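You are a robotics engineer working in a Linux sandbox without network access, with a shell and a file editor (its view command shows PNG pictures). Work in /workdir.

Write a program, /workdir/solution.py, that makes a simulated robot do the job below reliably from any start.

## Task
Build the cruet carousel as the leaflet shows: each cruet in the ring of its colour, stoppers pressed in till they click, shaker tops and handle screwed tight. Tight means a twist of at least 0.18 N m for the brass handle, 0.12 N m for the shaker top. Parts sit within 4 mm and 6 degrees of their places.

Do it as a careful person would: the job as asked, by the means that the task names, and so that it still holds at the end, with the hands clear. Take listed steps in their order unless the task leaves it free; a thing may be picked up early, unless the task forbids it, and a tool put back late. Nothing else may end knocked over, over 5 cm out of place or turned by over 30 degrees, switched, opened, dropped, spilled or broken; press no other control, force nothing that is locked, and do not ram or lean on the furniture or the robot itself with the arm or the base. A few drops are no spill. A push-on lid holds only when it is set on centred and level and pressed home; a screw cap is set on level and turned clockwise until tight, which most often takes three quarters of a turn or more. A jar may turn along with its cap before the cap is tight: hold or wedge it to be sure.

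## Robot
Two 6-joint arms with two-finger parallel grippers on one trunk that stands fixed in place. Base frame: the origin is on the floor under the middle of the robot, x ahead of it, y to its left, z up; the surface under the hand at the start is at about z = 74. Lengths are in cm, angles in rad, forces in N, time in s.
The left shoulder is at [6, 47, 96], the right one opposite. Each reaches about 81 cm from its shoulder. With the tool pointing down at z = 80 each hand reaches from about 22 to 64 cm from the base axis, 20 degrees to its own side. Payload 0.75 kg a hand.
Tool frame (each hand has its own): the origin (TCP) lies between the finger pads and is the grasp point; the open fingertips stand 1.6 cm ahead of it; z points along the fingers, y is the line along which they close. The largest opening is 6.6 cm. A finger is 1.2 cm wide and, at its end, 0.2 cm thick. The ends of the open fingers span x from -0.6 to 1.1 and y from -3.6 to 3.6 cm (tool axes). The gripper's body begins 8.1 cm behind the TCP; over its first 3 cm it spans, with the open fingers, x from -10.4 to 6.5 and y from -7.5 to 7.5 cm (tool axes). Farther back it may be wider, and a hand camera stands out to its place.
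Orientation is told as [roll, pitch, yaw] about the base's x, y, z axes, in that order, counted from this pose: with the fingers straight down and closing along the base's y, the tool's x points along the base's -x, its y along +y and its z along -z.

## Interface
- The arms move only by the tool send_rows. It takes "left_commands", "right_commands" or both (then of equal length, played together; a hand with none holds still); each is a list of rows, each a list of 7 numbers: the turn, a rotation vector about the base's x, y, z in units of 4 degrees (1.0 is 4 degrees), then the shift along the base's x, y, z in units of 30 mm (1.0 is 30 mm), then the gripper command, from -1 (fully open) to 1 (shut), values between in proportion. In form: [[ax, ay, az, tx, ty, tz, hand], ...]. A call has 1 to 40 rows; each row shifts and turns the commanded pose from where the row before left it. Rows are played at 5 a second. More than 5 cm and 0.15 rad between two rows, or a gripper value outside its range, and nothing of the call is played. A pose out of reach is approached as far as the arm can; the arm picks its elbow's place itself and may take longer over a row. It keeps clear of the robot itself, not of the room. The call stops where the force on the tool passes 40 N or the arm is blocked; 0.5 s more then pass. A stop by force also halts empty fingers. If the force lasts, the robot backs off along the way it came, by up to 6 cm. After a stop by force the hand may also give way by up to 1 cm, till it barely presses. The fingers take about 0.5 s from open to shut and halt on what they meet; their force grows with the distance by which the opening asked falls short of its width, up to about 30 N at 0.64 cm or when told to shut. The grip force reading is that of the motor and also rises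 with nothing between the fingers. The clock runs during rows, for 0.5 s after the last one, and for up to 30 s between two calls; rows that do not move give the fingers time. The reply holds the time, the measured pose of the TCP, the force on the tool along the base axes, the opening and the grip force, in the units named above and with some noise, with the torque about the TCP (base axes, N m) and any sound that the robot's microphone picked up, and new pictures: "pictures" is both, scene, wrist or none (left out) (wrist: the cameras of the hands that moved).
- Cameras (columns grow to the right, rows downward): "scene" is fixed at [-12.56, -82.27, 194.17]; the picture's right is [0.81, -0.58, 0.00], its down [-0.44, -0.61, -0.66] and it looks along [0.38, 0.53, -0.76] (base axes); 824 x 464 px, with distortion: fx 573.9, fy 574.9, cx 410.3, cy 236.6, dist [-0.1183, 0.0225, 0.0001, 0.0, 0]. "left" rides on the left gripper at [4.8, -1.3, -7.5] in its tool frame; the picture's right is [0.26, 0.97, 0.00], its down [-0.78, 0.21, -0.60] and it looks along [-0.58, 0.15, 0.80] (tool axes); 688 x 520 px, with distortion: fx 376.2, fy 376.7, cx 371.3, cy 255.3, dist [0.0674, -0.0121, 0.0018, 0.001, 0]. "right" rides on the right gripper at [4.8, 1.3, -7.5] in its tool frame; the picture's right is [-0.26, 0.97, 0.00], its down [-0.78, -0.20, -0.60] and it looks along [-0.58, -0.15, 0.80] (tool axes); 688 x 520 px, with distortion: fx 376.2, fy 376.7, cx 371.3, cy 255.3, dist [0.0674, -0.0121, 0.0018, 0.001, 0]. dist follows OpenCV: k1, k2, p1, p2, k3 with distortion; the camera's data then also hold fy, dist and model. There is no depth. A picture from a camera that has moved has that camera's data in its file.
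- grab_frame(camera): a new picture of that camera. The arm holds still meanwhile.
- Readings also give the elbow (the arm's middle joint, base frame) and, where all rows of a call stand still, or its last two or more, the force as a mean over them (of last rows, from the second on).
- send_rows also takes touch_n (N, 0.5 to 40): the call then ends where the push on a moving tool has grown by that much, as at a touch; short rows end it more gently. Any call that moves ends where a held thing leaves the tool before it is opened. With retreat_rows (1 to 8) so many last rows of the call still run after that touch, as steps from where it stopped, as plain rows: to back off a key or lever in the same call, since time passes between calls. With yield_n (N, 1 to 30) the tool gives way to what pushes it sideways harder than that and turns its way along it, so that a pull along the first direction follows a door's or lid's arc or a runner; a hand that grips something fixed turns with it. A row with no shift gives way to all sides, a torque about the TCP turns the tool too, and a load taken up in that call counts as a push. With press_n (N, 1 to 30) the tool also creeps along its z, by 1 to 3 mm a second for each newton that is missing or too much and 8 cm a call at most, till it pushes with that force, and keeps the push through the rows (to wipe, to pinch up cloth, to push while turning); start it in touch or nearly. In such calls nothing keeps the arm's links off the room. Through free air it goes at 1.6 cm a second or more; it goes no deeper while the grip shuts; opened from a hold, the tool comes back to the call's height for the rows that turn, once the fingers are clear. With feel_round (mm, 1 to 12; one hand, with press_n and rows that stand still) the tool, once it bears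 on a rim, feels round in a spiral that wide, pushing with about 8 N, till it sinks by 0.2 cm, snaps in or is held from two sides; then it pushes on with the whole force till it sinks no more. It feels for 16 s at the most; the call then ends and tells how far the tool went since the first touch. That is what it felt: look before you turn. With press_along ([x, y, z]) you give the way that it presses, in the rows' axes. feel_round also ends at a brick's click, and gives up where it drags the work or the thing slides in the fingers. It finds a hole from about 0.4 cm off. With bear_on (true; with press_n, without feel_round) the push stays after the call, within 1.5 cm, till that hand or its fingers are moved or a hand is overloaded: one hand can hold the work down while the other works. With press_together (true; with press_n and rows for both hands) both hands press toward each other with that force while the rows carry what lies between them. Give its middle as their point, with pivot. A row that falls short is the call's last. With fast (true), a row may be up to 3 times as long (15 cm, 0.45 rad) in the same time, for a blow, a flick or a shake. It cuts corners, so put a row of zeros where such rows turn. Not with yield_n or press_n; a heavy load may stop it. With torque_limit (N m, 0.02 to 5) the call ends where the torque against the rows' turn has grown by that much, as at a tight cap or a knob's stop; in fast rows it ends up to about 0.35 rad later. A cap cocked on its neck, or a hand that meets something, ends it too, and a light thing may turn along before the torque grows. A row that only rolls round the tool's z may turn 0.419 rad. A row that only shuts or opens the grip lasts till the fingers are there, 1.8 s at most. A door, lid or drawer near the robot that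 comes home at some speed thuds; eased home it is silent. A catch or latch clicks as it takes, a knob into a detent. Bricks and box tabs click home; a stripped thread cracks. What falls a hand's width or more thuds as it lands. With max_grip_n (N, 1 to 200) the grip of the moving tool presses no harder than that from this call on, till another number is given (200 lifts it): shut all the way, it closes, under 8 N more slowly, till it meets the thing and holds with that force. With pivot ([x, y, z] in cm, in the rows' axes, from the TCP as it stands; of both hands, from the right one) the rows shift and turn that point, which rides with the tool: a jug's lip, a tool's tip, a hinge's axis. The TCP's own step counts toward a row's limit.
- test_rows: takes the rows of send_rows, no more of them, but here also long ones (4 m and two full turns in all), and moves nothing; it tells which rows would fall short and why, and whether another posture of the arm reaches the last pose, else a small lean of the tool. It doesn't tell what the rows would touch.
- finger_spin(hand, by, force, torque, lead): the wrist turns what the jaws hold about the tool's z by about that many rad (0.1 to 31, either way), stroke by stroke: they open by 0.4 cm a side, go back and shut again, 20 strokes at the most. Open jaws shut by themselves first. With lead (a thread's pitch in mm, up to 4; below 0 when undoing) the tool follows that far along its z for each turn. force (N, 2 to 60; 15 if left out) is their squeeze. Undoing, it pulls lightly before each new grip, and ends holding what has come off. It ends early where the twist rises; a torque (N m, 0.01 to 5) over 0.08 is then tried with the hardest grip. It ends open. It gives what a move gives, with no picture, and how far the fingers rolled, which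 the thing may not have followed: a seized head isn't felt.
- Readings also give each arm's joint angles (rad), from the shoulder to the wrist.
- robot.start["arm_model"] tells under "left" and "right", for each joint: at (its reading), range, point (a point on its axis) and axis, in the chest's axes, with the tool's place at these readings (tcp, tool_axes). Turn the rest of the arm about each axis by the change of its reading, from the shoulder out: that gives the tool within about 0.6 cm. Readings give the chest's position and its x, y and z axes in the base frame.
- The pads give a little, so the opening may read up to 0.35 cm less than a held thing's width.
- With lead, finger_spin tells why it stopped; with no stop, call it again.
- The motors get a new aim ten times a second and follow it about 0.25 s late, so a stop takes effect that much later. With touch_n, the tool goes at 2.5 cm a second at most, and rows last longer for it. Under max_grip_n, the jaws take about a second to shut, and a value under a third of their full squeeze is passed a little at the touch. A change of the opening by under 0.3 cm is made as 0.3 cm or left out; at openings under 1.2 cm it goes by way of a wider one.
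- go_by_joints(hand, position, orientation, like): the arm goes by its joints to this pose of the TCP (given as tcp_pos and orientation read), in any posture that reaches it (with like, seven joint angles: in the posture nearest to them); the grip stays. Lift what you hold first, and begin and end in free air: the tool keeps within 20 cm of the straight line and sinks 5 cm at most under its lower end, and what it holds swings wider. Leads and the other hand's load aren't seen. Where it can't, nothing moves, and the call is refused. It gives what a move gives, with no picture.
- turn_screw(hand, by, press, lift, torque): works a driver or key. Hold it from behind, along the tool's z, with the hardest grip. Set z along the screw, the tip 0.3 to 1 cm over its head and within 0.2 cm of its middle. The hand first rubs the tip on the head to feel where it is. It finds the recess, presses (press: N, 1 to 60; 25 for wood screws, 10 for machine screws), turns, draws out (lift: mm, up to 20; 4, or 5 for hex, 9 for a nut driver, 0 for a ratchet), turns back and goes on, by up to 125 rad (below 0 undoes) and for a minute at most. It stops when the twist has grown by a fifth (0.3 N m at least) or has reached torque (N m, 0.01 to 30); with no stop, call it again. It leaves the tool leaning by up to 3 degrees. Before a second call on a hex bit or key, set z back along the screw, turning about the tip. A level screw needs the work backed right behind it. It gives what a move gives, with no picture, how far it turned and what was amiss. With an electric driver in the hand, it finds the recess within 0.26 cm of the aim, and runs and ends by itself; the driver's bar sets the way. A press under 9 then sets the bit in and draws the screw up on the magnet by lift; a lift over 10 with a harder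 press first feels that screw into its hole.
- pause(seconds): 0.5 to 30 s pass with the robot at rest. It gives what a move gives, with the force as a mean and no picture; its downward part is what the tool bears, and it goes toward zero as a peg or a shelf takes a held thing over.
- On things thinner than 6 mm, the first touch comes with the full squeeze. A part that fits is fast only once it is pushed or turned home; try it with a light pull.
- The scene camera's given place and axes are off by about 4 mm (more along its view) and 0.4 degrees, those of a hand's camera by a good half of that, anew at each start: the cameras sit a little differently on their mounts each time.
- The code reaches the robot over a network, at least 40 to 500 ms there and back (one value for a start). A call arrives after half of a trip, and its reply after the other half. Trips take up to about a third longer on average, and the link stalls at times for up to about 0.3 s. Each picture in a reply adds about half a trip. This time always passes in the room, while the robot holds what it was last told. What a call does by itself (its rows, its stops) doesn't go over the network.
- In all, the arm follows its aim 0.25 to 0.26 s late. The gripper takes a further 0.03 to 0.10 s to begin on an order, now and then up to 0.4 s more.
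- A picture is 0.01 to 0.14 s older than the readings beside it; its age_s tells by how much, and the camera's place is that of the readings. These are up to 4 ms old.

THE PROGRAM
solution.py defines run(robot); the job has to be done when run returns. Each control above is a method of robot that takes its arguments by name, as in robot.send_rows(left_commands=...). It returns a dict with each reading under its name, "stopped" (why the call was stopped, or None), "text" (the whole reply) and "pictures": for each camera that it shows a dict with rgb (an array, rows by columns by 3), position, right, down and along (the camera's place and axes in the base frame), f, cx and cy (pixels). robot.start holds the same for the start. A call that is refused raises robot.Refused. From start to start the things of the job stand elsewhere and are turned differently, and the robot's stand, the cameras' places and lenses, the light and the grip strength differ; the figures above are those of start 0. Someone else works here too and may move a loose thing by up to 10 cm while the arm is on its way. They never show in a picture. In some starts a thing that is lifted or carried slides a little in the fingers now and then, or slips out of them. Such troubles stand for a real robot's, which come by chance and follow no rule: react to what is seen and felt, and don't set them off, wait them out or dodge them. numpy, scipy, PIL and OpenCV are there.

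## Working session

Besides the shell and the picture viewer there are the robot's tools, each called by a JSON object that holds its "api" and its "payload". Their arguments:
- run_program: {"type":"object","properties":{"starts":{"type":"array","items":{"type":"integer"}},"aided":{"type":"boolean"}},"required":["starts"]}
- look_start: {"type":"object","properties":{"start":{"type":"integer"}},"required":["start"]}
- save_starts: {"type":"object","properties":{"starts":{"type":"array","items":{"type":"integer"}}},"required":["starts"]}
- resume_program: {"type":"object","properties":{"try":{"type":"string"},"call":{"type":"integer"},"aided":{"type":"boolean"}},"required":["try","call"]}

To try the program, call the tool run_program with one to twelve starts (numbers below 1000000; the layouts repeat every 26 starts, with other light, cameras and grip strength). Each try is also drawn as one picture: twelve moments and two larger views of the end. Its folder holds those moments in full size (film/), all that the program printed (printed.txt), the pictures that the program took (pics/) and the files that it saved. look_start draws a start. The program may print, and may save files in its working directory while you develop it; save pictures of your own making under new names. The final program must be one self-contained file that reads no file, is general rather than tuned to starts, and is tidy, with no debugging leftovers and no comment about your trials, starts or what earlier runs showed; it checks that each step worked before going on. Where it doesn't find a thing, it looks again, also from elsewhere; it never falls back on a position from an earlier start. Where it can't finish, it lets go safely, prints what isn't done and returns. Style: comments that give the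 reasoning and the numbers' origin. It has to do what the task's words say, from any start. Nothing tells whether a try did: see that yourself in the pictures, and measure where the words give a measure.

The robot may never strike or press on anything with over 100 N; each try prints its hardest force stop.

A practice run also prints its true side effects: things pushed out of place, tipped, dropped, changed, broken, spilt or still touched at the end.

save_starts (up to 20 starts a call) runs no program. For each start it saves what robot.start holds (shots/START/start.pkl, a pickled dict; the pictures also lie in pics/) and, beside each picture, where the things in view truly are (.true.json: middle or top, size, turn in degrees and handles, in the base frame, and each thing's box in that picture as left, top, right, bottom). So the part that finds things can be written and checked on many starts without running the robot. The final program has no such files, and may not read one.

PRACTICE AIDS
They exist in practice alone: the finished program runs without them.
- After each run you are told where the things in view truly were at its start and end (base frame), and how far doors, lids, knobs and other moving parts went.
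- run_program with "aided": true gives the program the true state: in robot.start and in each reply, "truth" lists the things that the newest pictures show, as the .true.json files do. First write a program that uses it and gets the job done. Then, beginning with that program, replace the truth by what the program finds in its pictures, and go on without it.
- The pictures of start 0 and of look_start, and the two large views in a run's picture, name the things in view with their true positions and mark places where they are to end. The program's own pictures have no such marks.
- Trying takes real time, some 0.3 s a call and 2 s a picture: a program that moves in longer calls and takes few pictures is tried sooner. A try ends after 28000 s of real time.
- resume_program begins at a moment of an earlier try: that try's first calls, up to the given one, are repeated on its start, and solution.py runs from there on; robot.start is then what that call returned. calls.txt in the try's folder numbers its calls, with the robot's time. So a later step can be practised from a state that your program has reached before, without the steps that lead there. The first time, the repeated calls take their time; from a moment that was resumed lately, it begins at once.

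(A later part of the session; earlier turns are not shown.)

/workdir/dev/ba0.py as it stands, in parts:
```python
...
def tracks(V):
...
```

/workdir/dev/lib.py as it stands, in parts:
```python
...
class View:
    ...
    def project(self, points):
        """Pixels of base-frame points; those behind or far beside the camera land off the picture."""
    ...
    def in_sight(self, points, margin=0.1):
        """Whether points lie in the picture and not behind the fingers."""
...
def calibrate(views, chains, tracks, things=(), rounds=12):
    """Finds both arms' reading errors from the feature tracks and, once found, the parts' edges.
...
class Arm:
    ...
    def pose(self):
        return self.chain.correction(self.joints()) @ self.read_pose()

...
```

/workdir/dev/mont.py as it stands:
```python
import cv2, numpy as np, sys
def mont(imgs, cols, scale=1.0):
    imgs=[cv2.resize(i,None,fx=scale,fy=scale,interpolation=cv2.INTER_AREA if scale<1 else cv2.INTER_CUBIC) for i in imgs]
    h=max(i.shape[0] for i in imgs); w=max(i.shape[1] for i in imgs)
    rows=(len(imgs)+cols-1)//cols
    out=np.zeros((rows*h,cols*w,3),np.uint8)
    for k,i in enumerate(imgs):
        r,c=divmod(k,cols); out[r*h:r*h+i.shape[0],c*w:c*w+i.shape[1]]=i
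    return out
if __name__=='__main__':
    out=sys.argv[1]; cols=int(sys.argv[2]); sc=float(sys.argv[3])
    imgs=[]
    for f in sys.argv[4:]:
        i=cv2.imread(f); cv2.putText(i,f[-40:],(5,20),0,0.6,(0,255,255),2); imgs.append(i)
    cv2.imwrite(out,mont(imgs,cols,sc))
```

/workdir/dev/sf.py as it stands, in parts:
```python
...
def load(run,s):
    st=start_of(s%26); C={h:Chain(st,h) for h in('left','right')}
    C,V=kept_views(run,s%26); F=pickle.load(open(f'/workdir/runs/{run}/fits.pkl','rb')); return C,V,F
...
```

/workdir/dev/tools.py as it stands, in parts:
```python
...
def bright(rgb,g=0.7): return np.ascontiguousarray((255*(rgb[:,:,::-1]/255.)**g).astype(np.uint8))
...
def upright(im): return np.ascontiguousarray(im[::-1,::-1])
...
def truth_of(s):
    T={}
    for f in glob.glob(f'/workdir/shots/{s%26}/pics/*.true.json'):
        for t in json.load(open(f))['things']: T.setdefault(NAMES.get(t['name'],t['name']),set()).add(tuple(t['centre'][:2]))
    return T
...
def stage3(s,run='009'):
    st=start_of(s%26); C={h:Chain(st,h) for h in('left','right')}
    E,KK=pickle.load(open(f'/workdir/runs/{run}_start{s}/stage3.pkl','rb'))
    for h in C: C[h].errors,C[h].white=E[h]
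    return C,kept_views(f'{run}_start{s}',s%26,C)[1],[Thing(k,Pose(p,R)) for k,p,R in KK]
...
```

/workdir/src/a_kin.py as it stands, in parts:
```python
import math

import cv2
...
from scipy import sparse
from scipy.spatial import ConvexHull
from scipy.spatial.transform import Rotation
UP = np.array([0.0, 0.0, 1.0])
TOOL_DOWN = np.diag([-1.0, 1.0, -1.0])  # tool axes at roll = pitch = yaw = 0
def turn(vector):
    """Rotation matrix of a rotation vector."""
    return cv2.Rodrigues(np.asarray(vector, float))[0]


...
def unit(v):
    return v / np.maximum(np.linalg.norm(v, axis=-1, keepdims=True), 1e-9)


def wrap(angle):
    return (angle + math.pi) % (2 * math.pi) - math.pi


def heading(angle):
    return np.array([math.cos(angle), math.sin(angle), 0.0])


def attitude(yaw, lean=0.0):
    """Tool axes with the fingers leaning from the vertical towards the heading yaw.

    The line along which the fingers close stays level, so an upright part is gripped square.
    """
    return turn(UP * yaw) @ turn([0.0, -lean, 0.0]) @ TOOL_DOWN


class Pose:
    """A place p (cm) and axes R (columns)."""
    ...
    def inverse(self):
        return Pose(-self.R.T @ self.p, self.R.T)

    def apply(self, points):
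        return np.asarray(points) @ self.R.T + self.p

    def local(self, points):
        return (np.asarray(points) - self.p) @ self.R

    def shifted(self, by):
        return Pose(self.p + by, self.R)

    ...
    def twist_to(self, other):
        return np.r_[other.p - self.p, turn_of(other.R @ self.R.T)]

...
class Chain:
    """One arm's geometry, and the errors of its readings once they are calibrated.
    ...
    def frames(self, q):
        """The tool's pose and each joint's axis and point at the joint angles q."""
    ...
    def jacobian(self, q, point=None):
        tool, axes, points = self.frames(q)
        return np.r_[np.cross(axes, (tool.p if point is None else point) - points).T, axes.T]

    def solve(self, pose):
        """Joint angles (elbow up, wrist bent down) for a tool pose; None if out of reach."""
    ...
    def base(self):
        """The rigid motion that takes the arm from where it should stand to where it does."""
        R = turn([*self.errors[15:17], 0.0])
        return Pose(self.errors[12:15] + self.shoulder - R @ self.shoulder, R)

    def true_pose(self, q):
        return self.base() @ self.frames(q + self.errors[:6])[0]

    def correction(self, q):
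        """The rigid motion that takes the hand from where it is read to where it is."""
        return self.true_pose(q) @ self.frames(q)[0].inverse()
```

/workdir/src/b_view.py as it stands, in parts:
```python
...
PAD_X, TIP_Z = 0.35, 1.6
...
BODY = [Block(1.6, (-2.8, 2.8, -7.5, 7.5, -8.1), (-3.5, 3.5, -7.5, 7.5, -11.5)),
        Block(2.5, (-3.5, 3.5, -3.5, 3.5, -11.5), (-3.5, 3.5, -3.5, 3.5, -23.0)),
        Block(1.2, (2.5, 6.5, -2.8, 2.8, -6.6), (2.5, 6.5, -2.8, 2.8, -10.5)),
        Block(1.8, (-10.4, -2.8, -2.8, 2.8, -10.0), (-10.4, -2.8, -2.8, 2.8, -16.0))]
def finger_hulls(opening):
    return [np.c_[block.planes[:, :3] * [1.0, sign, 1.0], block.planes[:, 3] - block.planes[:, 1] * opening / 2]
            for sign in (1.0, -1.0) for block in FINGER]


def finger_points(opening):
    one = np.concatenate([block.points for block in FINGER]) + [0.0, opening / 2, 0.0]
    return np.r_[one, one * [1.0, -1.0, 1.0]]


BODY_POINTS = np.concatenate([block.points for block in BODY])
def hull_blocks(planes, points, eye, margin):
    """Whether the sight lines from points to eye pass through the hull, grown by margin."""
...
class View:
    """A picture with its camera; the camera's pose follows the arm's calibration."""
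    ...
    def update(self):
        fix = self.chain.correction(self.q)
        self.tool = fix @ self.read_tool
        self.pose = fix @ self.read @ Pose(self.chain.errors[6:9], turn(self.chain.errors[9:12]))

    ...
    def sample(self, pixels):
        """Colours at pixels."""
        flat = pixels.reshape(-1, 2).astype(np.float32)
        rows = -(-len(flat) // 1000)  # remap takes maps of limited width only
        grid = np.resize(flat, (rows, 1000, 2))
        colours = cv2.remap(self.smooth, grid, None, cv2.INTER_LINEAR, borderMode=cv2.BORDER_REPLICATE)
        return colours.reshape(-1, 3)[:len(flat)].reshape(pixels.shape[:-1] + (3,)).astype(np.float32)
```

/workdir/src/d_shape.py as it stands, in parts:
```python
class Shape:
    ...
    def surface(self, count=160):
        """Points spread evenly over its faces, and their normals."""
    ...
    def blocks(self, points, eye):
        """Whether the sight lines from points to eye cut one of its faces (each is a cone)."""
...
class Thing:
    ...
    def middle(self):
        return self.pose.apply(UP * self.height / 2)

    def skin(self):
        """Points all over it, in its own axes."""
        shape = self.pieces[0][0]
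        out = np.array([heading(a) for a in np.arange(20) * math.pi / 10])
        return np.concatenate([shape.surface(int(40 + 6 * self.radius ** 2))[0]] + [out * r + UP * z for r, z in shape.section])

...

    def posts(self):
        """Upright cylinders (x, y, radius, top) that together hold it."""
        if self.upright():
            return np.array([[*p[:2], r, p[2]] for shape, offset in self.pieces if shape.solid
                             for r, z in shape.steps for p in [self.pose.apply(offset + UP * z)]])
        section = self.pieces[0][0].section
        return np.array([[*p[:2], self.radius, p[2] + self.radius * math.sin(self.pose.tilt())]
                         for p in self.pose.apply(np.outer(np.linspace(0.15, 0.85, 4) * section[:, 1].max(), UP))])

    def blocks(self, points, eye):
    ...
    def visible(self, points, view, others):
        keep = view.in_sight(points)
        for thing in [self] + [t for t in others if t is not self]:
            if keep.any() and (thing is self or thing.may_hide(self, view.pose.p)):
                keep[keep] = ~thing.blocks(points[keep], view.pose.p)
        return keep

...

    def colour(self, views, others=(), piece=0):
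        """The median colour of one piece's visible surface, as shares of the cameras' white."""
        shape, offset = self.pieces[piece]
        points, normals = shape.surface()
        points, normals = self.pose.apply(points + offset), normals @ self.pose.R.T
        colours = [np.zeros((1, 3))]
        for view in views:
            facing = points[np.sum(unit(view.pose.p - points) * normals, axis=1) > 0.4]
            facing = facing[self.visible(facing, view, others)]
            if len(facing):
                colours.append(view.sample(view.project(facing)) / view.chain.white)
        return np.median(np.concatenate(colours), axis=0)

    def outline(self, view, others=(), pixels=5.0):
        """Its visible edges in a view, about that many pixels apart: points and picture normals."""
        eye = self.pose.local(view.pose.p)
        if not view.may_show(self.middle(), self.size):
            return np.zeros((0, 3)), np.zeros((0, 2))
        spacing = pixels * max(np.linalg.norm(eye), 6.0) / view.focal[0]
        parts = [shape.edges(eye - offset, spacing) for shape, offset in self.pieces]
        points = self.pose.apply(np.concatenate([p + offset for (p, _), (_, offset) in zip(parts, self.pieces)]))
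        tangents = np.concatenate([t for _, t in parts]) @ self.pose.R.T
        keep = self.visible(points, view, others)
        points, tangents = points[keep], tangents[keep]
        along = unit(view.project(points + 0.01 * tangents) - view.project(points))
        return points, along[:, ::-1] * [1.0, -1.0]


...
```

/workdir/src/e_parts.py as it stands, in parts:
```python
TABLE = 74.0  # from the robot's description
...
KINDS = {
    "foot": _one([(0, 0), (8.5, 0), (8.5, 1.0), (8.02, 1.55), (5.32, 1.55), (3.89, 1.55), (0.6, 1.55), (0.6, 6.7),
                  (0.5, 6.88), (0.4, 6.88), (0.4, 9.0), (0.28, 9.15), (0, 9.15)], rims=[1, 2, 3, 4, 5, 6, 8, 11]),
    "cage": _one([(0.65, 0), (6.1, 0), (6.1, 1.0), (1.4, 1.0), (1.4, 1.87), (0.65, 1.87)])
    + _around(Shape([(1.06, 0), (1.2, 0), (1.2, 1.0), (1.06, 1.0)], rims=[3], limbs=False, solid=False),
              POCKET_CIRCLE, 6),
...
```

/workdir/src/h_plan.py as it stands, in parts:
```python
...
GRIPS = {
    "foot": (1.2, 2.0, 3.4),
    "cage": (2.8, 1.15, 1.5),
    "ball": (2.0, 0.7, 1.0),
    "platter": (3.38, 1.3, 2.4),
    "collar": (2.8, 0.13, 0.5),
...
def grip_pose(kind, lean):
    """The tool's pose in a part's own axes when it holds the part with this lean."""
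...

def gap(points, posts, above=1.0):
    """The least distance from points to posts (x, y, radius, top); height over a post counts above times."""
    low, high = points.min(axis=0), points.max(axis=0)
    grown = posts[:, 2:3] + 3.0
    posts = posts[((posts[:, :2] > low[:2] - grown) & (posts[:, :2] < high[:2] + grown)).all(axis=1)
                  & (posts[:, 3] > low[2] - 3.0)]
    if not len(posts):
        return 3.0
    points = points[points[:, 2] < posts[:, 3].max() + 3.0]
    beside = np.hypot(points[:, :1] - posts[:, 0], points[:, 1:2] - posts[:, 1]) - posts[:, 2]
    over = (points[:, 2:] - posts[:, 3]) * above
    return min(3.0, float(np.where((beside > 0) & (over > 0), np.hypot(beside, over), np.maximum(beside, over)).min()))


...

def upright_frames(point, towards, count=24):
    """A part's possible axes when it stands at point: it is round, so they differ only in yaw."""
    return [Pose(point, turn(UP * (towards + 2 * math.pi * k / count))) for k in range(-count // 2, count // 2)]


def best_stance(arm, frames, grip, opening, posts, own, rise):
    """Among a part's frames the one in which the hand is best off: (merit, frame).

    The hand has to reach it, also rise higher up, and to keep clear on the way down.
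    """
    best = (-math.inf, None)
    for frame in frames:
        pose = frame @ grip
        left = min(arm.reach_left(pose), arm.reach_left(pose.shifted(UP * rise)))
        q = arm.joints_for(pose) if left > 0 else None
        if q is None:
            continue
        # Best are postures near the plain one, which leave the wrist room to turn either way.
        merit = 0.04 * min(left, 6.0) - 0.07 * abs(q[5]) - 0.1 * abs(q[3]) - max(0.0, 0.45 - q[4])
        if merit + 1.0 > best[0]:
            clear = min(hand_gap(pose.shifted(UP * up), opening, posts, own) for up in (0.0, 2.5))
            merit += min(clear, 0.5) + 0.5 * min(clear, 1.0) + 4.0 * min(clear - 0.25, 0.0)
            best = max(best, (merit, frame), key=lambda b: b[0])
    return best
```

View /workdir/v/a.png

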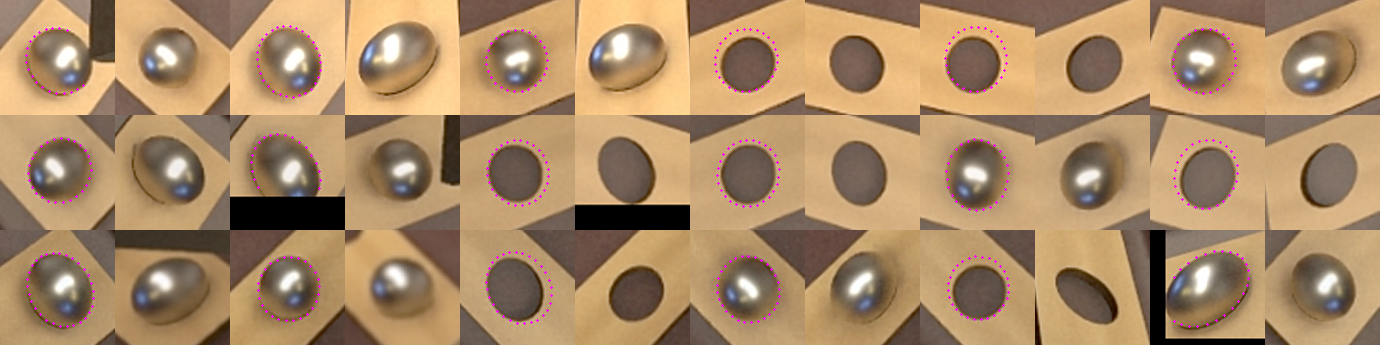

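```bash
cd /workdir/dev; cat > t34.py <<'E'
from tools import *
ims=[]
for s in(1,24,18):
    C,V,K=stage3(s); T=truth_of(s); print(s,'gauge',K[0].pose.p[:2]-list(T['foot'])[0])
    for v in V:
        P=np.array([[20,y,83.3] for y in np.arange(-40,40,1.)]); ok=v.in_sight(P)
        if ok.sum()>4 and s!=18:
            im=bright(v.rgb,.5)
            for x,col in((18,(0,255,0)),(20,(255,0,255))):
                P[:,0]=x
                for q in v.project(P): cv2.circle(im,(int(q[0]),int(q[1])),2,col,-1)
            ims.append(cv2.resize(upright(im),None,fx=.5,fy=.5,interpolation=cv2.INTER_AREA)); print('  cam',v.pose.p)
    tr=pickle.load(open(f'/workdir/runs/009_start{s}/tracks.pkl','rb')); calibrate(V,list(C.values()),tr,K,3); P=tr[4]; H=P[P[:,2]>76]
    im=np.full((260,344,3),255,np.uint8)
    for p in H: cv2.circle(im,(int(172-p[1]*2.6),int(260-(p[0]-10)*2.6)),1,tuple(int(c) for c in cv2.applyColorMap(np.uint8([[min(255,(p[2]-76)*12)]]),cv2.COLORMAP_JET)[0,0]),-1)
    ims.append(im); far=H[H[:,0]>K[2].pose.p[0]+15]; print('  far pts',len(far),'zmax',np.sort(far[:,2])[-5:])
cv2.imwrite('../v/a.png',mont(ims,4))
E
python t34.py
```

```text
1 gauge [0.81 0.01]
  cam [ 26.26  17.69 100.28]
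  far pts 420 zmax [ 99.81  99.81 100.16 100.16 102.03]
24 gauge [ 0.16 -0.31]
  cam [ 25.96 -19.12 100.8 ]
  cam [ 25.19  18.27 100.34]
  far pts 403 zmax [ 99.56  99.56  99.7   99.77 100.24]
18 gauge [-0.01  0.6 ]
  far pts 302 zmax [98.93 99.07 99.12 99.14 99.73]
```

View /workdir/v/a.png

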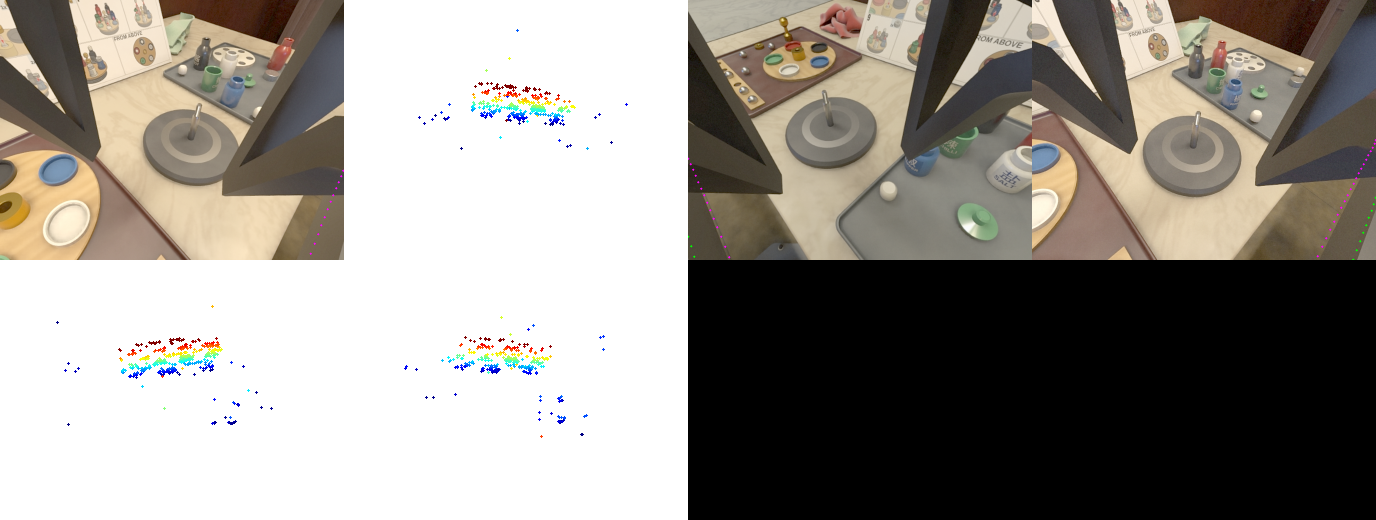

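```bash
cd /workdir; cp -r src /workdir/dev/src_old1; cat > src/g_arm.py <<'E'


FULL_OPENING = 6.6
WRIST_REACH = 59.2  # shoulder to wrist; the arm is straight at 60.6, and steers badly just before


class Trouble(Exception):
    """A step did not go as planned."""


def row(twist, grip):
    """A row of send_rows: turns count in 4 degrees, shifts in 3 cm."""
    return [float(x) for x in np.r_[np.degrees(twist[3:]) / 4, twist[:3] / 3, grip]]


class Link:
    """The line to the robot; keeps the newest readings and the sounds since they were last asked for."""

    def __init__(self, robot):
        self.robot = robot
        self.reply = dict(robot.start)
        self.sounds = []

    def call(self, name, **arguments):
        try:
            answer = getattr(self.robot, name)(**arguments)
        except self.robot.Refused as refusal:
            raise Trouble("the robot refused: %s" % refusal) from refusal
        self.reply.update(answer)
        self.sounds += [line for line in answer["text"].splitlines() if line.startswith("heard")]
        return answer

    def heard(self, *words):
        sounds, self.sounds = self.sounds, []
        return any(word in sound for word in words for sound in sounds)

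    def send(self, rows_by_arm, **options):
        """Plays rows, 40 at a call, for one hand or both; returns why they were stopped, or None."""
        length = max(len(rows) for rows in rows_by_arm.values())
        for first in range(0, length, 40):
            commands = {arm.side + "_commands": (rows + arm.still(length - len(rows)))[first:first + 40]
                        for arm, rows in rows_by_arm.items()}
            if self.call("send_rows", **commands, **options)["stopped"]:
                for arm in rows_by_arm:  # after a stop the command is the measured pose
                    arm.slack, arm.strain = np.zeros(6), np.zeros(6)
                break
        return self.reply["stopped"]


class Arm:
    """Moves one hand to true poses, in spite of reading errors and joint friction."""

    # A joint follows its command only once that leads by PLAY, and then pushes by STIFF (N m per rad)
    # for each further lead. Both are from comparing commands with readings.
    PLAY = np.radians([0.2, 0.65, 0.25, 0.2, 0.25, 0.3])
    STIFF = np.array([43.0, 265.0, 227.0, 10.4, 37.0, 10.4])
    RUN = np.radians([0.7, 1.6, 0.8, 1.0, 1.0, 1.5])  # a run well beyond the play

    def __init__(self, link, side):
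        self.link, self.side = link, side
        self.sign = 1.0 if side == "left" else -1.0
        self.chain = Chain(link.reply, side)
        self.eye = np.array([4.8, -1.3 * self.sign, -7.5])  # its camera, in tool axes
        self.slack = np.zeros(6)  # how far each joint's command is thought to lead it
        self.strain = np.zeros(6)  # and how much farther, since something is in the hand's way
        self.aim = None
        self.grip = -1.0
        self.held, self.hold, self.width = None, None, 0.0  # the part in the hand, its pose in tool axes, its width

    def reading(self, name):
        return self.link.reply[self.side + "_" + name]

    @property
    def opening(self):
        return float(self.reading("grip_width"))

    def read_pose(self):
        return Pose(self.reading("tcp_pos"), Rotation.from_euler("xyz", self.reading("orientation")).as_matrix() @ TOOL_DOWN)

    def joints(self):
        """Read joint angles, sharpened by the tool's pose, which is told more finely."""
        q = np.array(self.reading("joint angles"))[Chain.JOINTS]
        miss = self.chain.frames(q)[0].twist_to(self.read_pose())
        J = self.chain.jacobian(q) * np.array([1, 1, 1, 20, 20, 20])[:, None]
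        return q + np.linalg.solve(J.T @ J + 0.5 * np.eye(6), J.T @ (miss * [1, 1, 1, 20, 20, 20]))

    def pose(self):
        return self.chain.correction(self.joints()) @ self.read_pose()

    def held_pose(self):
        return self.pose() @ self.hold

    def bearing(self, point):
        """The heading from the shoulder to a point."""
        return math.atan2(point[1] - self.chain.shoulder[1], point[0] - self.chain.shoulder[0])

    def distance(self, points):
        """The level distance from the shoulder."""
        return np.linalg.norm(points[..., :2] - self.chain.shoulder[:2], axis=-1)

    def reach_left(self, pose):
        """How much nearer than its limit the wrist is for this pose (cm)."""
        wrist = pose.p - pose.R[:, 2] * np.linalg.norm(self.chain.tool.p - self.chain.points[4])
        return WRIST_REACH - np.linalg.norm(wrist - self.chain.shoulder - self.chain.errors[12:15])

    def within_reach(self, pose):
        """The pose, drawn in towards the shoulder as far as is needed."""
        while self.reach_left(pose) < 0 and self.distance(pose.p) > 20.0:
            pose = pose.shifted(-0.3 * heading(self.bearing(pose.p)))
        return pose

    def joints_for(self, pose):
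        """The joint readings at which the hand truly has this pose; None if it can't."""
        q = self.chain.solve(self.chain.base().inverse() @ pose) if self.reach_left(pose) > -0.9 else None
        if q is None:
            return None
        q = q - self.chain.errors[:6]
        inside = (q > self.chain.limits[:, 0] + 0.04) & (q < self.chain.limits[:, 1] - 0.04)
        return q if inside.all() and q[4] > 0.12 else None

    def must_reach(self, pose):
        q = self.joints_for(pose)
        if q is None:
            raise Trouble("the %s hand can't reach %s" % (self.side, np.round(pose.p, 1)))
        return q

    def way(self, start, goal, pace):
        """Joint angles a row apart from start to goal, with gentle ends and at most pace cm a row.

        The wrist's joints turn evenly, so they never pass a limit. The fingertips go straight but
        for a bend round the shoulder, so the way is in reach if both its ends are.
        """
        a, b = self.chain.true_pose(start).p, self.chain.true_pose(goal).p
        centre, swing = self.chain.shoulder * [1, 1, 0], wrap(self.bearing(b) - self.bearing(a))
        rows = max(np.linalg.norm(b - a) / pace, np.linalg.norm(goal - start) / 0.13)
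        ramp = min(2, int(rows / 2))
        steps = np.r_[np.arange(1, ramp + 1) / (ramp + 1), np.ones(max(1, math.ceil(rows - ramp)))]
        steps = np.r_[steps, steps[:ramp][::-1]]
        path = []
        for share in np.cumsum(steps) / steps.sum():
            point = centre + turn(UP * swing * share) @ ((1 - share) * (a - centre) + share * turn(-UP * swing) @ (b - centre))
            q = start + (goal - start) * share
            for _ in range(2):
                J = self.chain.jacobian(q)[:3, :3]
                q[:3] += np.linalg.solve(J.T @ J + 10.0 * np.eye(3), J.T @ (point - self.chain.true_pose(q).p))
            path.append(q)
        return path

    def path_through(self, goals, pace):
        """The way through several joint postures; it halts a row at each, as the arm would cut the corner."""
        path = [self.joints()]
        for goal in goals:
            path += self.way(path[-1], goal, pace) + [goal]
        return path[1:-1]

    def still(self, count):
        return [row(np.zeros(6), self.grip)] * count

    def rows_for(self, path):
        """Rows that take the joints along path, each joint's command leading it by its play."""
        q = self.joints()
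        command = self.chain.frames(q + self.slack + self.strain)[0]
        rows, self.strain, self.aim = [], np.zeros(6), path[-1]
        for aim in path:
            # A joint that has hardly anything to do is left in its friction.
            urge = np.clip(np.abs(aim - q) / np.radians(0.12) - 0.25, 0, 1)
            self.slack = self.slack + urge * (np.sign(aim - q) * self.PLAY - self.slack)
            q, target = aim, self.chain.frames(aim + self.slack)[0]
            twist = command.twist_to(target)
            pieces = math.ceil(max(np.linalg.norm(twist[:3]) / 4.9, np.linalg.norm(twist[3:]) / 0.147, 1e-9))
            rows += [row(twist / pieces, self.grip)] * pieces
            command = target
        return rows

    def play(self, rows, **options):
        """Sends rows and makes sure that what the hand held is still in it."""
        stopped = self.link.send({self: rows}, **options)
        if self.held and (self.opening < self.width - 0.7 or "left the" in (stopped or "")):
            raise Trouble("the %s slipped out of the hand" % self.held.kind)
        return stopped

    def move(self, *goals, pace=4.0):
        """A move through free air."""
        stopped = self.play(self.rows_for(self.path_through([self.must_reach(goal) for goal in goals], pace)))
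        if stopped:
            raise Trouble(stopped)

    def approach(self, goal, via=(), pace=4.0):
        """Comes to goal from 1.5 cm above, on a last run in which every joint slides one way.

        Joints that have no part in coming down still go by more than their play, so that they all
        stop the same distance behind their commands each time.
        """
        q = self.must_reach(goal)
        down = np.linalg.lstsq(self.chain.jacobian(q), np.r_[-1.5 * UP, 0, 0, 0], rcond=1e-4)[0]
        run = np.where(np.abs(down) > 0.0015, np.sign(down), 1.0) * np.maximum(np.abs(down), self.RUN)
        path = self.path_through([self.must_reach(pose) for pose in via] + [q - run], pace)
        stopped = self.play(self.rows_for(path + [q - run * share for share in (1.0, 0.65, 0.3, 0.0)]))
        if stopped:
            raise Trouble(stopped)

    def push(self, goal, pace=0.5, **options):
        """Moves to a goal that something may keep the hand from."""
        stopped = self.play(self.rows_for(self.way(self.joints(), self.must_reach(goal), pace)), **options)
        if not stopped:
            self.strain = self.aim - self.joints()
        return stopped

    def bear(self, poses, force, **options):
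        """Goes through poses, a row each, while pushing on what is there with force (N, base axes).

        Simply aiming deeper would make the soft arm skid outward by half as much. Instead each
        joint's command leads by its own share of the load, so the push is straight.
        """
        path = [q + self.chain.jacobian(q)[:3].T @ force / 100 / self.STIFF for q in map(self.must_reach, poses)]
        before = self.joints() + self.strain
        ramp = [before + (path[0] - before) * share for share in (0.33, 0.67)]
        stopped = self.play(self.rows_for(ramp + path) + self.still(2), **options)
        if not stopped:
            self.strain = self.aim - self.joints()
        return stopped

    def relax(self):
        """Takes the command back to where the hand is, so that it does not jump on letting go."""
        q = self.joints()
        twist = self.chain.frames(q + self.slack + self.strain)[0].twist_to(self.chain.frames(q)[0])
        self.slack, self.strain = np.zeros(6), np.zeros(6)
        self.link.send({self: [row(twist / 3, self.grip)] * 3})

    def ask_opening(self, width):
        """Sets the opening that the next rows ask for."""
        self.grip = float(np.clip(1 - 2 * width / FULL_OPENING, -1, 1))

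    def set_opening(self, width):
        self.ask_opening(width)
        self.link.send({self: self.still(1)})

    def facing(self, target, distance, yaw, lean):
        """The pose at which the camera sees target from that distance, between the fingertips."""
        R = attitude(yaw, lean)
        return Pose(target - R @ (self.eye + distance * unit(np.array([0.0, 0.0, 2.5]) - self.eye)), R)

    def holding_at(self, point, R):
        """The pose nearest to the axes R at which the held part stands upright at point."""
        axis = R @ self.hold.R[:, 2]
        tip = np.cross(axis, UP)
        R = turn(unit(tip) * math.atan2(np.linalg.norm(tip), axis[2])) @ R
        return Pose(point - R @ self.hold.p, R)

    def look(self):
        picture = self.link.call("grab_frame", camera=self.side)["pictures"][self.side]
        return View(picture, self.chain, self.joints(), self.read_pose(), self.opening)
E
python - <<'E'
s=open('/workdir/src/h_plan.py').read()
a=s.index('def gap(points')
s=s[:a]+'''def side_grip(kind, lean):
    """Like grip_pose, for a part that lies: the fingertips keep 2 mm off the ground, now and once it stands."""
    width, _, best = GRIPS[kind]
    sine, cosine = abs(math.sin(lean)), math.cos(lean)
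    depth = min(TIP_Z, (width / 2 - 0.2 - 0.6 * cosine) / sine, (best - 0.35 - 0.6 * sine) / max(cosine, 0.01))
    R = attitude(0.0, lean)
    return Pose(UP * (best - 0.15) - R @ [PAD_X, 0.0, TIP_Z - max(depth, 0.2)], R)


'''+s[a:]
a=s.index('def upright_frames'); b=s.index('def best_stance')
s=s[:a]+'''def upright_frames(point, count=24):
    """A part's possible axes when it stands at point: it is round, so they differ only in yaw."""
    return [Pose(point, turn(UP * 2 * math.pi * k / count)) for k in range(count)]


def lying_frames(point, axis):
    """Those of a part that lies along axis: the fingers have to close level, which leaves two."""
    across = unit(np.cross(UP, axis))
    return [Pose(point, np.c_[np.cross(y, axis), y, axis]) for y in (across, -across)]


def frames_of(thing):
    return upright_frames(thing.pose.p) if thing.upright() else lying_frames(thing.pose.p, thing.pose.R[:, 2])


'''+s[b:]
s+='''

class Plan:
    """How a part is to be moved: the arm, the grip, and the part's frames where it is taken and put."""

    def __init__(self, merit=-math.inf, arm=None, grip=None, take=None, put=None):
        self.merit, self.arm, self.grip, self.take, self.put = merit, arm, grip, take, put

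    def sound(self):
        """Whether it is in reach and touches nothing; best_stance gives about 1 for an easy stance."""
        return self.merit > -0.6


def open_for(kind):
    """The opening on the way down to a part: 8 mm to spare on each side."""
    return min(GRIPS[kind][0] + 1.6, FULL_OPENING)


RELEASE = 1.0  # the fingers open by this much to let go
'''
open('/workdir/src/h_plan.py','w').write(s)

s=open('/workdir/src/d_shape.py').read()
a=s.index('    def colour(self'); b=s.index('    def outline(self')
s=s[:a]+'''    def colours(self, views, others=(), piece=0):
        """Colours from all over one piece's visible surface, as shares of the cameras' white."""
        shape, offset = self.pieces[piece]
        points, normals = shape.surface()
        points, normals = self.pose.apply(points + offset), normals @ self.pose.R.T
        colours = [np.zeros((0, 3))]
        for view in views:
            facing = points[np.sum(unit(view.pose.p - points) * normals, axis=1) > 0.4]
            facing = facing[self.visible(facing, view, others)]
            if len(facing):
                colours.append(view.sample(view.project(facing)) / view.chain.white)
        return np.concatenate(colours)

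'''+s[b:]
s=s.replace('''    def posts(self):
        """Upright cylinders''','''    def away(self, point):
        """The level distance of its middle from a point, or from many."""
        return np.linalg.norm(np.asarray(point)[..., :2] - self.middle()[:2], axis=-1)

    def posts(self):
        """Upright cylinders''')
open('/workdir/src/d_shape.py','w').write(s)

s=open('/workdir/src/e_parts.py').read()
s+='''
COUNTS = {**dict.fromkeys(KINDS, 1), "ball": 6, "stopper": 2, "top": 2}
CRUETS = ("soy", "vinegar", "chilli", "salt", "pepper")

# Colours as shares of white. A cruet's is the mean of its own and that of its ring, which is lit from above.
COLOURS = {"soy": (0.15, 0.15, 0.14), "vinegar": (0.5, 0.16, 0.13), "chilli": (0.24, 0.41, 0.3),
           "salt": (0.68, 0.68, 0.66), "pepper": (0.17, 0.25, 0.4), "lid": (0.3, 0.5, 0.36),
           "handle": (0.4, 0.27, 0.06), "collar": (0.55, 0.42, 0.11), "stopper": (0.72, 0.7, 0.66),
           "top": (0.55, 0.55, 0.53), "ball": (0.42, 0.38, 0.32)}


def colour_gap(colours, kind):
    """How unlike a kind the median of some colours is: by hue, and less by brightness, which shade changes."""
    r, g, b = np.log((np.median(colours, axis=0) + 0.03) / (np.array(COLOURS[kind]) + 0.03))
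    return math.hypot(r - g, b - g, 0.5 * g)
'''
open('/workdir/src/e_parts.py','w').write(s)
E
cat > src/i_work.py <<'E'


class Bench:
    """What stands where, and the hands' ways between it."""

    def __init__(self, link):
        self.link = link
        self.arms = self.left, self.right = Arm(link, "left"), Arm(link, "right")
        self.things, self.trays, self.strip = [], [], None
        # As posts: the table, and the plate that the arms stand on, which ends at x = 20 with its top at 83.3.
        self.fixtures = np.array([[45.0, 0.0, 200.0, TABLE], [20.6 - 1000.0, 0.0, 1000.0, 83.5]])
        self.observer = None

    def other(self, arm):
        return self.left if arm is self.right else self.right

    def add_fixtures(self, points, radius, top):
        self.fixtures = np.r_[self.fixtures, np.c_[points[:, :2], np.full(len(points), radius), np.zeros(len(points)) + top]]

    def posts(self, *left_out):
        held = [arm.held for arm in self.arms]
        return np.concatenate([self.fixtures] + [t.posts() for t in self.things if t not in (*held, *left_out)])

    def clearance(self, arm, pose, posts):
        """How far the hand, with what it holds, is from the posts."""
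        points = [BODY_POINTS, finger_points(arm.opening if arm.held else FULL_OPENING * (1 - arm.grip) / 2)]
        if arm.held:
            points.append(arm.hold.apply(arm.held.skin()))
        return gap(pose.apply(np.concatenate(points)), posts)

    def clear_above(self, arm, pose, room=1.2):
        """The lowest pose straight above this one that leaves the hand that much room."""
        posts = self.posts()
        for rise in np.arange(0.0, 25.0, 0.5):
            if self.clearance(arm, pose.shifted(UP * rise), posts) >= room:
                break
        return pose.shifted(UP * rise)

    def rise(self, arm):
        """Lifts the hand straight up till it is clear of everything."""
        arm.move(arm.within_reach(self.clear_above(arm, arm.pose())), pace=1.2)

    def route(self, arm, goal):
        """Poses on the way to goal: straight up, and over at the lowest height that is clear."""
        ends, posts = (arm.pose(), goal), self.posts()
        for rise in np.arange(0.0, 30.0, 1.5):
            level = min(end.p[2] for end in ends) + rise
            tops = [arm.within_reach(end.shifted(UP * (level - end.p[2]))) if level > end.p[2] else end for end in ends]
            first = arm.joints() if tops[0] is ends[0] else arm.joints_for(tops[0])
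            last = arm.joints_for(tops[1])
            if first is None or last is None:
                continue
            poses = [arm.chain.true_pose(q) for q in arm.way(first, last, 2.0)]
            # The arm strays by up to a centimetre on a long way, less so near its ends.
            if all(self.clearance(arm, pose, posts) > min(2.0, 0.9 + 0.3 * min(np.linalg.norm(pose.p - end.p) for end in ends))
                   for pose in poses):
                return [top for top, end in zip(tops, ends) if top is not end]
        raise Trouble("no clear way for the %s hand" % arm.side)

    def travel(self, arm, goal):
        arm.move(*self.route(arm, goal), goal)

    def park(self, arm):
        """Takes a hand back to its own side, out of the other's way and high above the tray."""
        rest = Pose([33.0, 40.0 * arm.sign, 97.0], attitude(0.0))
        if self.observer is arm:
            self.observer = None
        if np.linalg.norm(arm.pose().p - rest.p) > 3.0:
            self.travel(arm, rest)

    def make_way(self, arm, point):
        """Parks the other hand unless it is well to its own side of a point that this one is going to."""
        other = self.other(arm)
        if (other.pose().p[1] - point[1]) * other.sign < 24.0:
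            self.park(other)

    def watch(self, worker, point, poses):
        """Sets the other hand's camera to see a point from another side, while the worker is in these poses.

        One camera alone tells a distance along its view only by size.
        """
        arm, posts = self.other(worker), self.posts()
        hand = cKDTree(np.concatenate([pose.apply(np.r_[BODY_POINTS, finger_points(5.0)]) for pose in poses]))
        ring = np.array([point + heading(a) for a in np.arange(12) * math.pi / 6])
        tool, best = poses[0], (-math.inf, None)
        arm.ask_opening(FULL_OPENING)
        for distance, lean, swing in itertools.product((27.0, 33.0), (0.55, 0.3), (0.0, 0.35, -0.35, 0.7, -0.7)):
            pose = arm.facing(point, distance, arm.bearing(point) + swing, lean)
            if arm.reach_left(pose) < 1.0 or arm.joints_for(pose) is None or self.clearance(arm, pose, posts) < 2.5:
                continue
            eye = pose.apply(arm.eye)
            hidden = [thing.blocks(ring, eye) for thing in self.things if thing is not worker.held and 2.5 < thing.away(point) < 20]
            hidden += [hull_blocks(planes, tool.local(ring), tool.local(eye), 0.1) for planes in hand_hulls(3.0)]
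            apart = hand.query(pose.apply(np.r_[BODY_POINTS, finger_points(FULL_OPENING)]))[0].min()
            angle = np.linalg.norm(np.cross(unit(eye - point), unit(tool.apply(worker.eye) - point)))
            merit = (0.5 * angle - np.any(hidden, axis=0).mean() - 0.03 * distance - 0.15 * abs(swing) + min(0.0, apart - 5.0)
                     - 0.01 * np.linalg.norm(pose.p - arm.pose().p))
            best = max(best, (merit, pose), key=lambda b: b[0])
        if best[0] < -3.0:
            return self.park(arm)
        if np.linalg.norm(best[1].p - arm.pose().p) > 1.5:
            if (worker.pose().p[1] - best[1].p[1]) * worker.sign < 21.0:
                self.park(worker)
            self.travel(arm, best[1])
        self.observer = arm

    def views(self, arm):
        """New pictures of this hand's camera and, if it is watching, the other's."""
        views = [arm.look()]
        if self.observer is self.other(arm):
            views.append(self.observer.look())
            views[1].other_hands.append((views[0].tool, hand_hulls(arm.opening)))
        if arm.held:
            arm.held.pose = views[0].tool @ arm.hold
        return views

    def view_of(self, point, distance, swing=0.0):
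        """A picture of a place from the nearer hand, as steeply from above as it reaches; [] if none does."""
        for arm in sorted(self.arms, key=lambda a: a.distance(point)):
            arm.ask_opening(FULL_OPENING)
            for lean in (-0.25, 0.0, 0.2, 0.4, 0.6, 0.8):
                pose = self.clear_above(arm, arm.facing(point, distance, arm.bearing(point) + swing, lean), 2.5)
                if arm.reach_left(pose) > 1.0 and arm.joints_for(pose) is not None:
                    self.make_way(arm, pose.p)
                    self.observer = None
                    self.travel(arm, pose)
                    return [arm.look()]
        return []

    def plan(self, thing, frames, rise, hosts=()):
        """The best way to take a part and to put it into one of these frames, coming down by rise."""
        best, kind = Plan(), thing.kind
        around, own, beside = self.posts(thing), thing.posts(), self.posts(thing, *hosts)
        if thing.upright():
            grips = [(grip_pose(kind, lean), lean) for lean in (0.0, 0.15, 0.3, 0.45, 0.6, 0.75)]
        else:  # the quarter turn is best shared between taking and putting
            grips = [(side_grip(kind, sign * lean), abs(lean - 0.8)) for lean in (0.8, 0.95, 0.65, 1.3, 1.57) for sign in (1, -1)]
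        for (grip, cost), arm in itertools.product(grips, self.arms):
            if best.merit > 2.4 - cost:  # more than any stances can give
                continue
            merit, take = best_stance(arm, frames_of(thing), grip, open_for(kind), around, own, 3.0)
            if merit + 1.25 - cost > best.merit and take:
                more, put = best_stance(arm, frames, grip, GRIPS[kind][0] + RELEASE, beside, None, rise)
                # Either stance touching something spoils the plan.
                merit = merit + more - cost + 3.0 * (min(merit, 0.0) + min(more, 0.0))
                if merit > best.merit:
                    best = Plan(merit, arm, grip, take, put)
        return best
E
python - <<'E'
s=open('/workdir/src/a_kin.py').read()
s=s.replace("import math\n","import itertools\nimport math\n").replace("from scipy.spatial import ConvexHull","from scipy.optimize import linear_sum_assignment\nfrom scipy.spatial import ConvexHull, cKDTree")
open('/workdir/src/a_kin.py','w').write(s)
s=open('/workdir/src/b_view.py').read()
s=s.replace("def finger_points(opening):","def hand_hulls(opening):\n    return finger_hulls(opening) + [block.planes for block in BODY]\n\n\ndef finger_points(opening):")
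open('/workdir/src/b_view.py','w').write(s)
E
grep -h -o "stopped[^']*" runs/*/printed.txt | cut -c1-160 | sort | uniq -c | sort -rn | head
```

```text
      2 stopped
      1 stopped in row 3 (right hand): the force on the tool passed its limit at 40 N (the readings are from after the stop); the commanded pose is now the measured one
```

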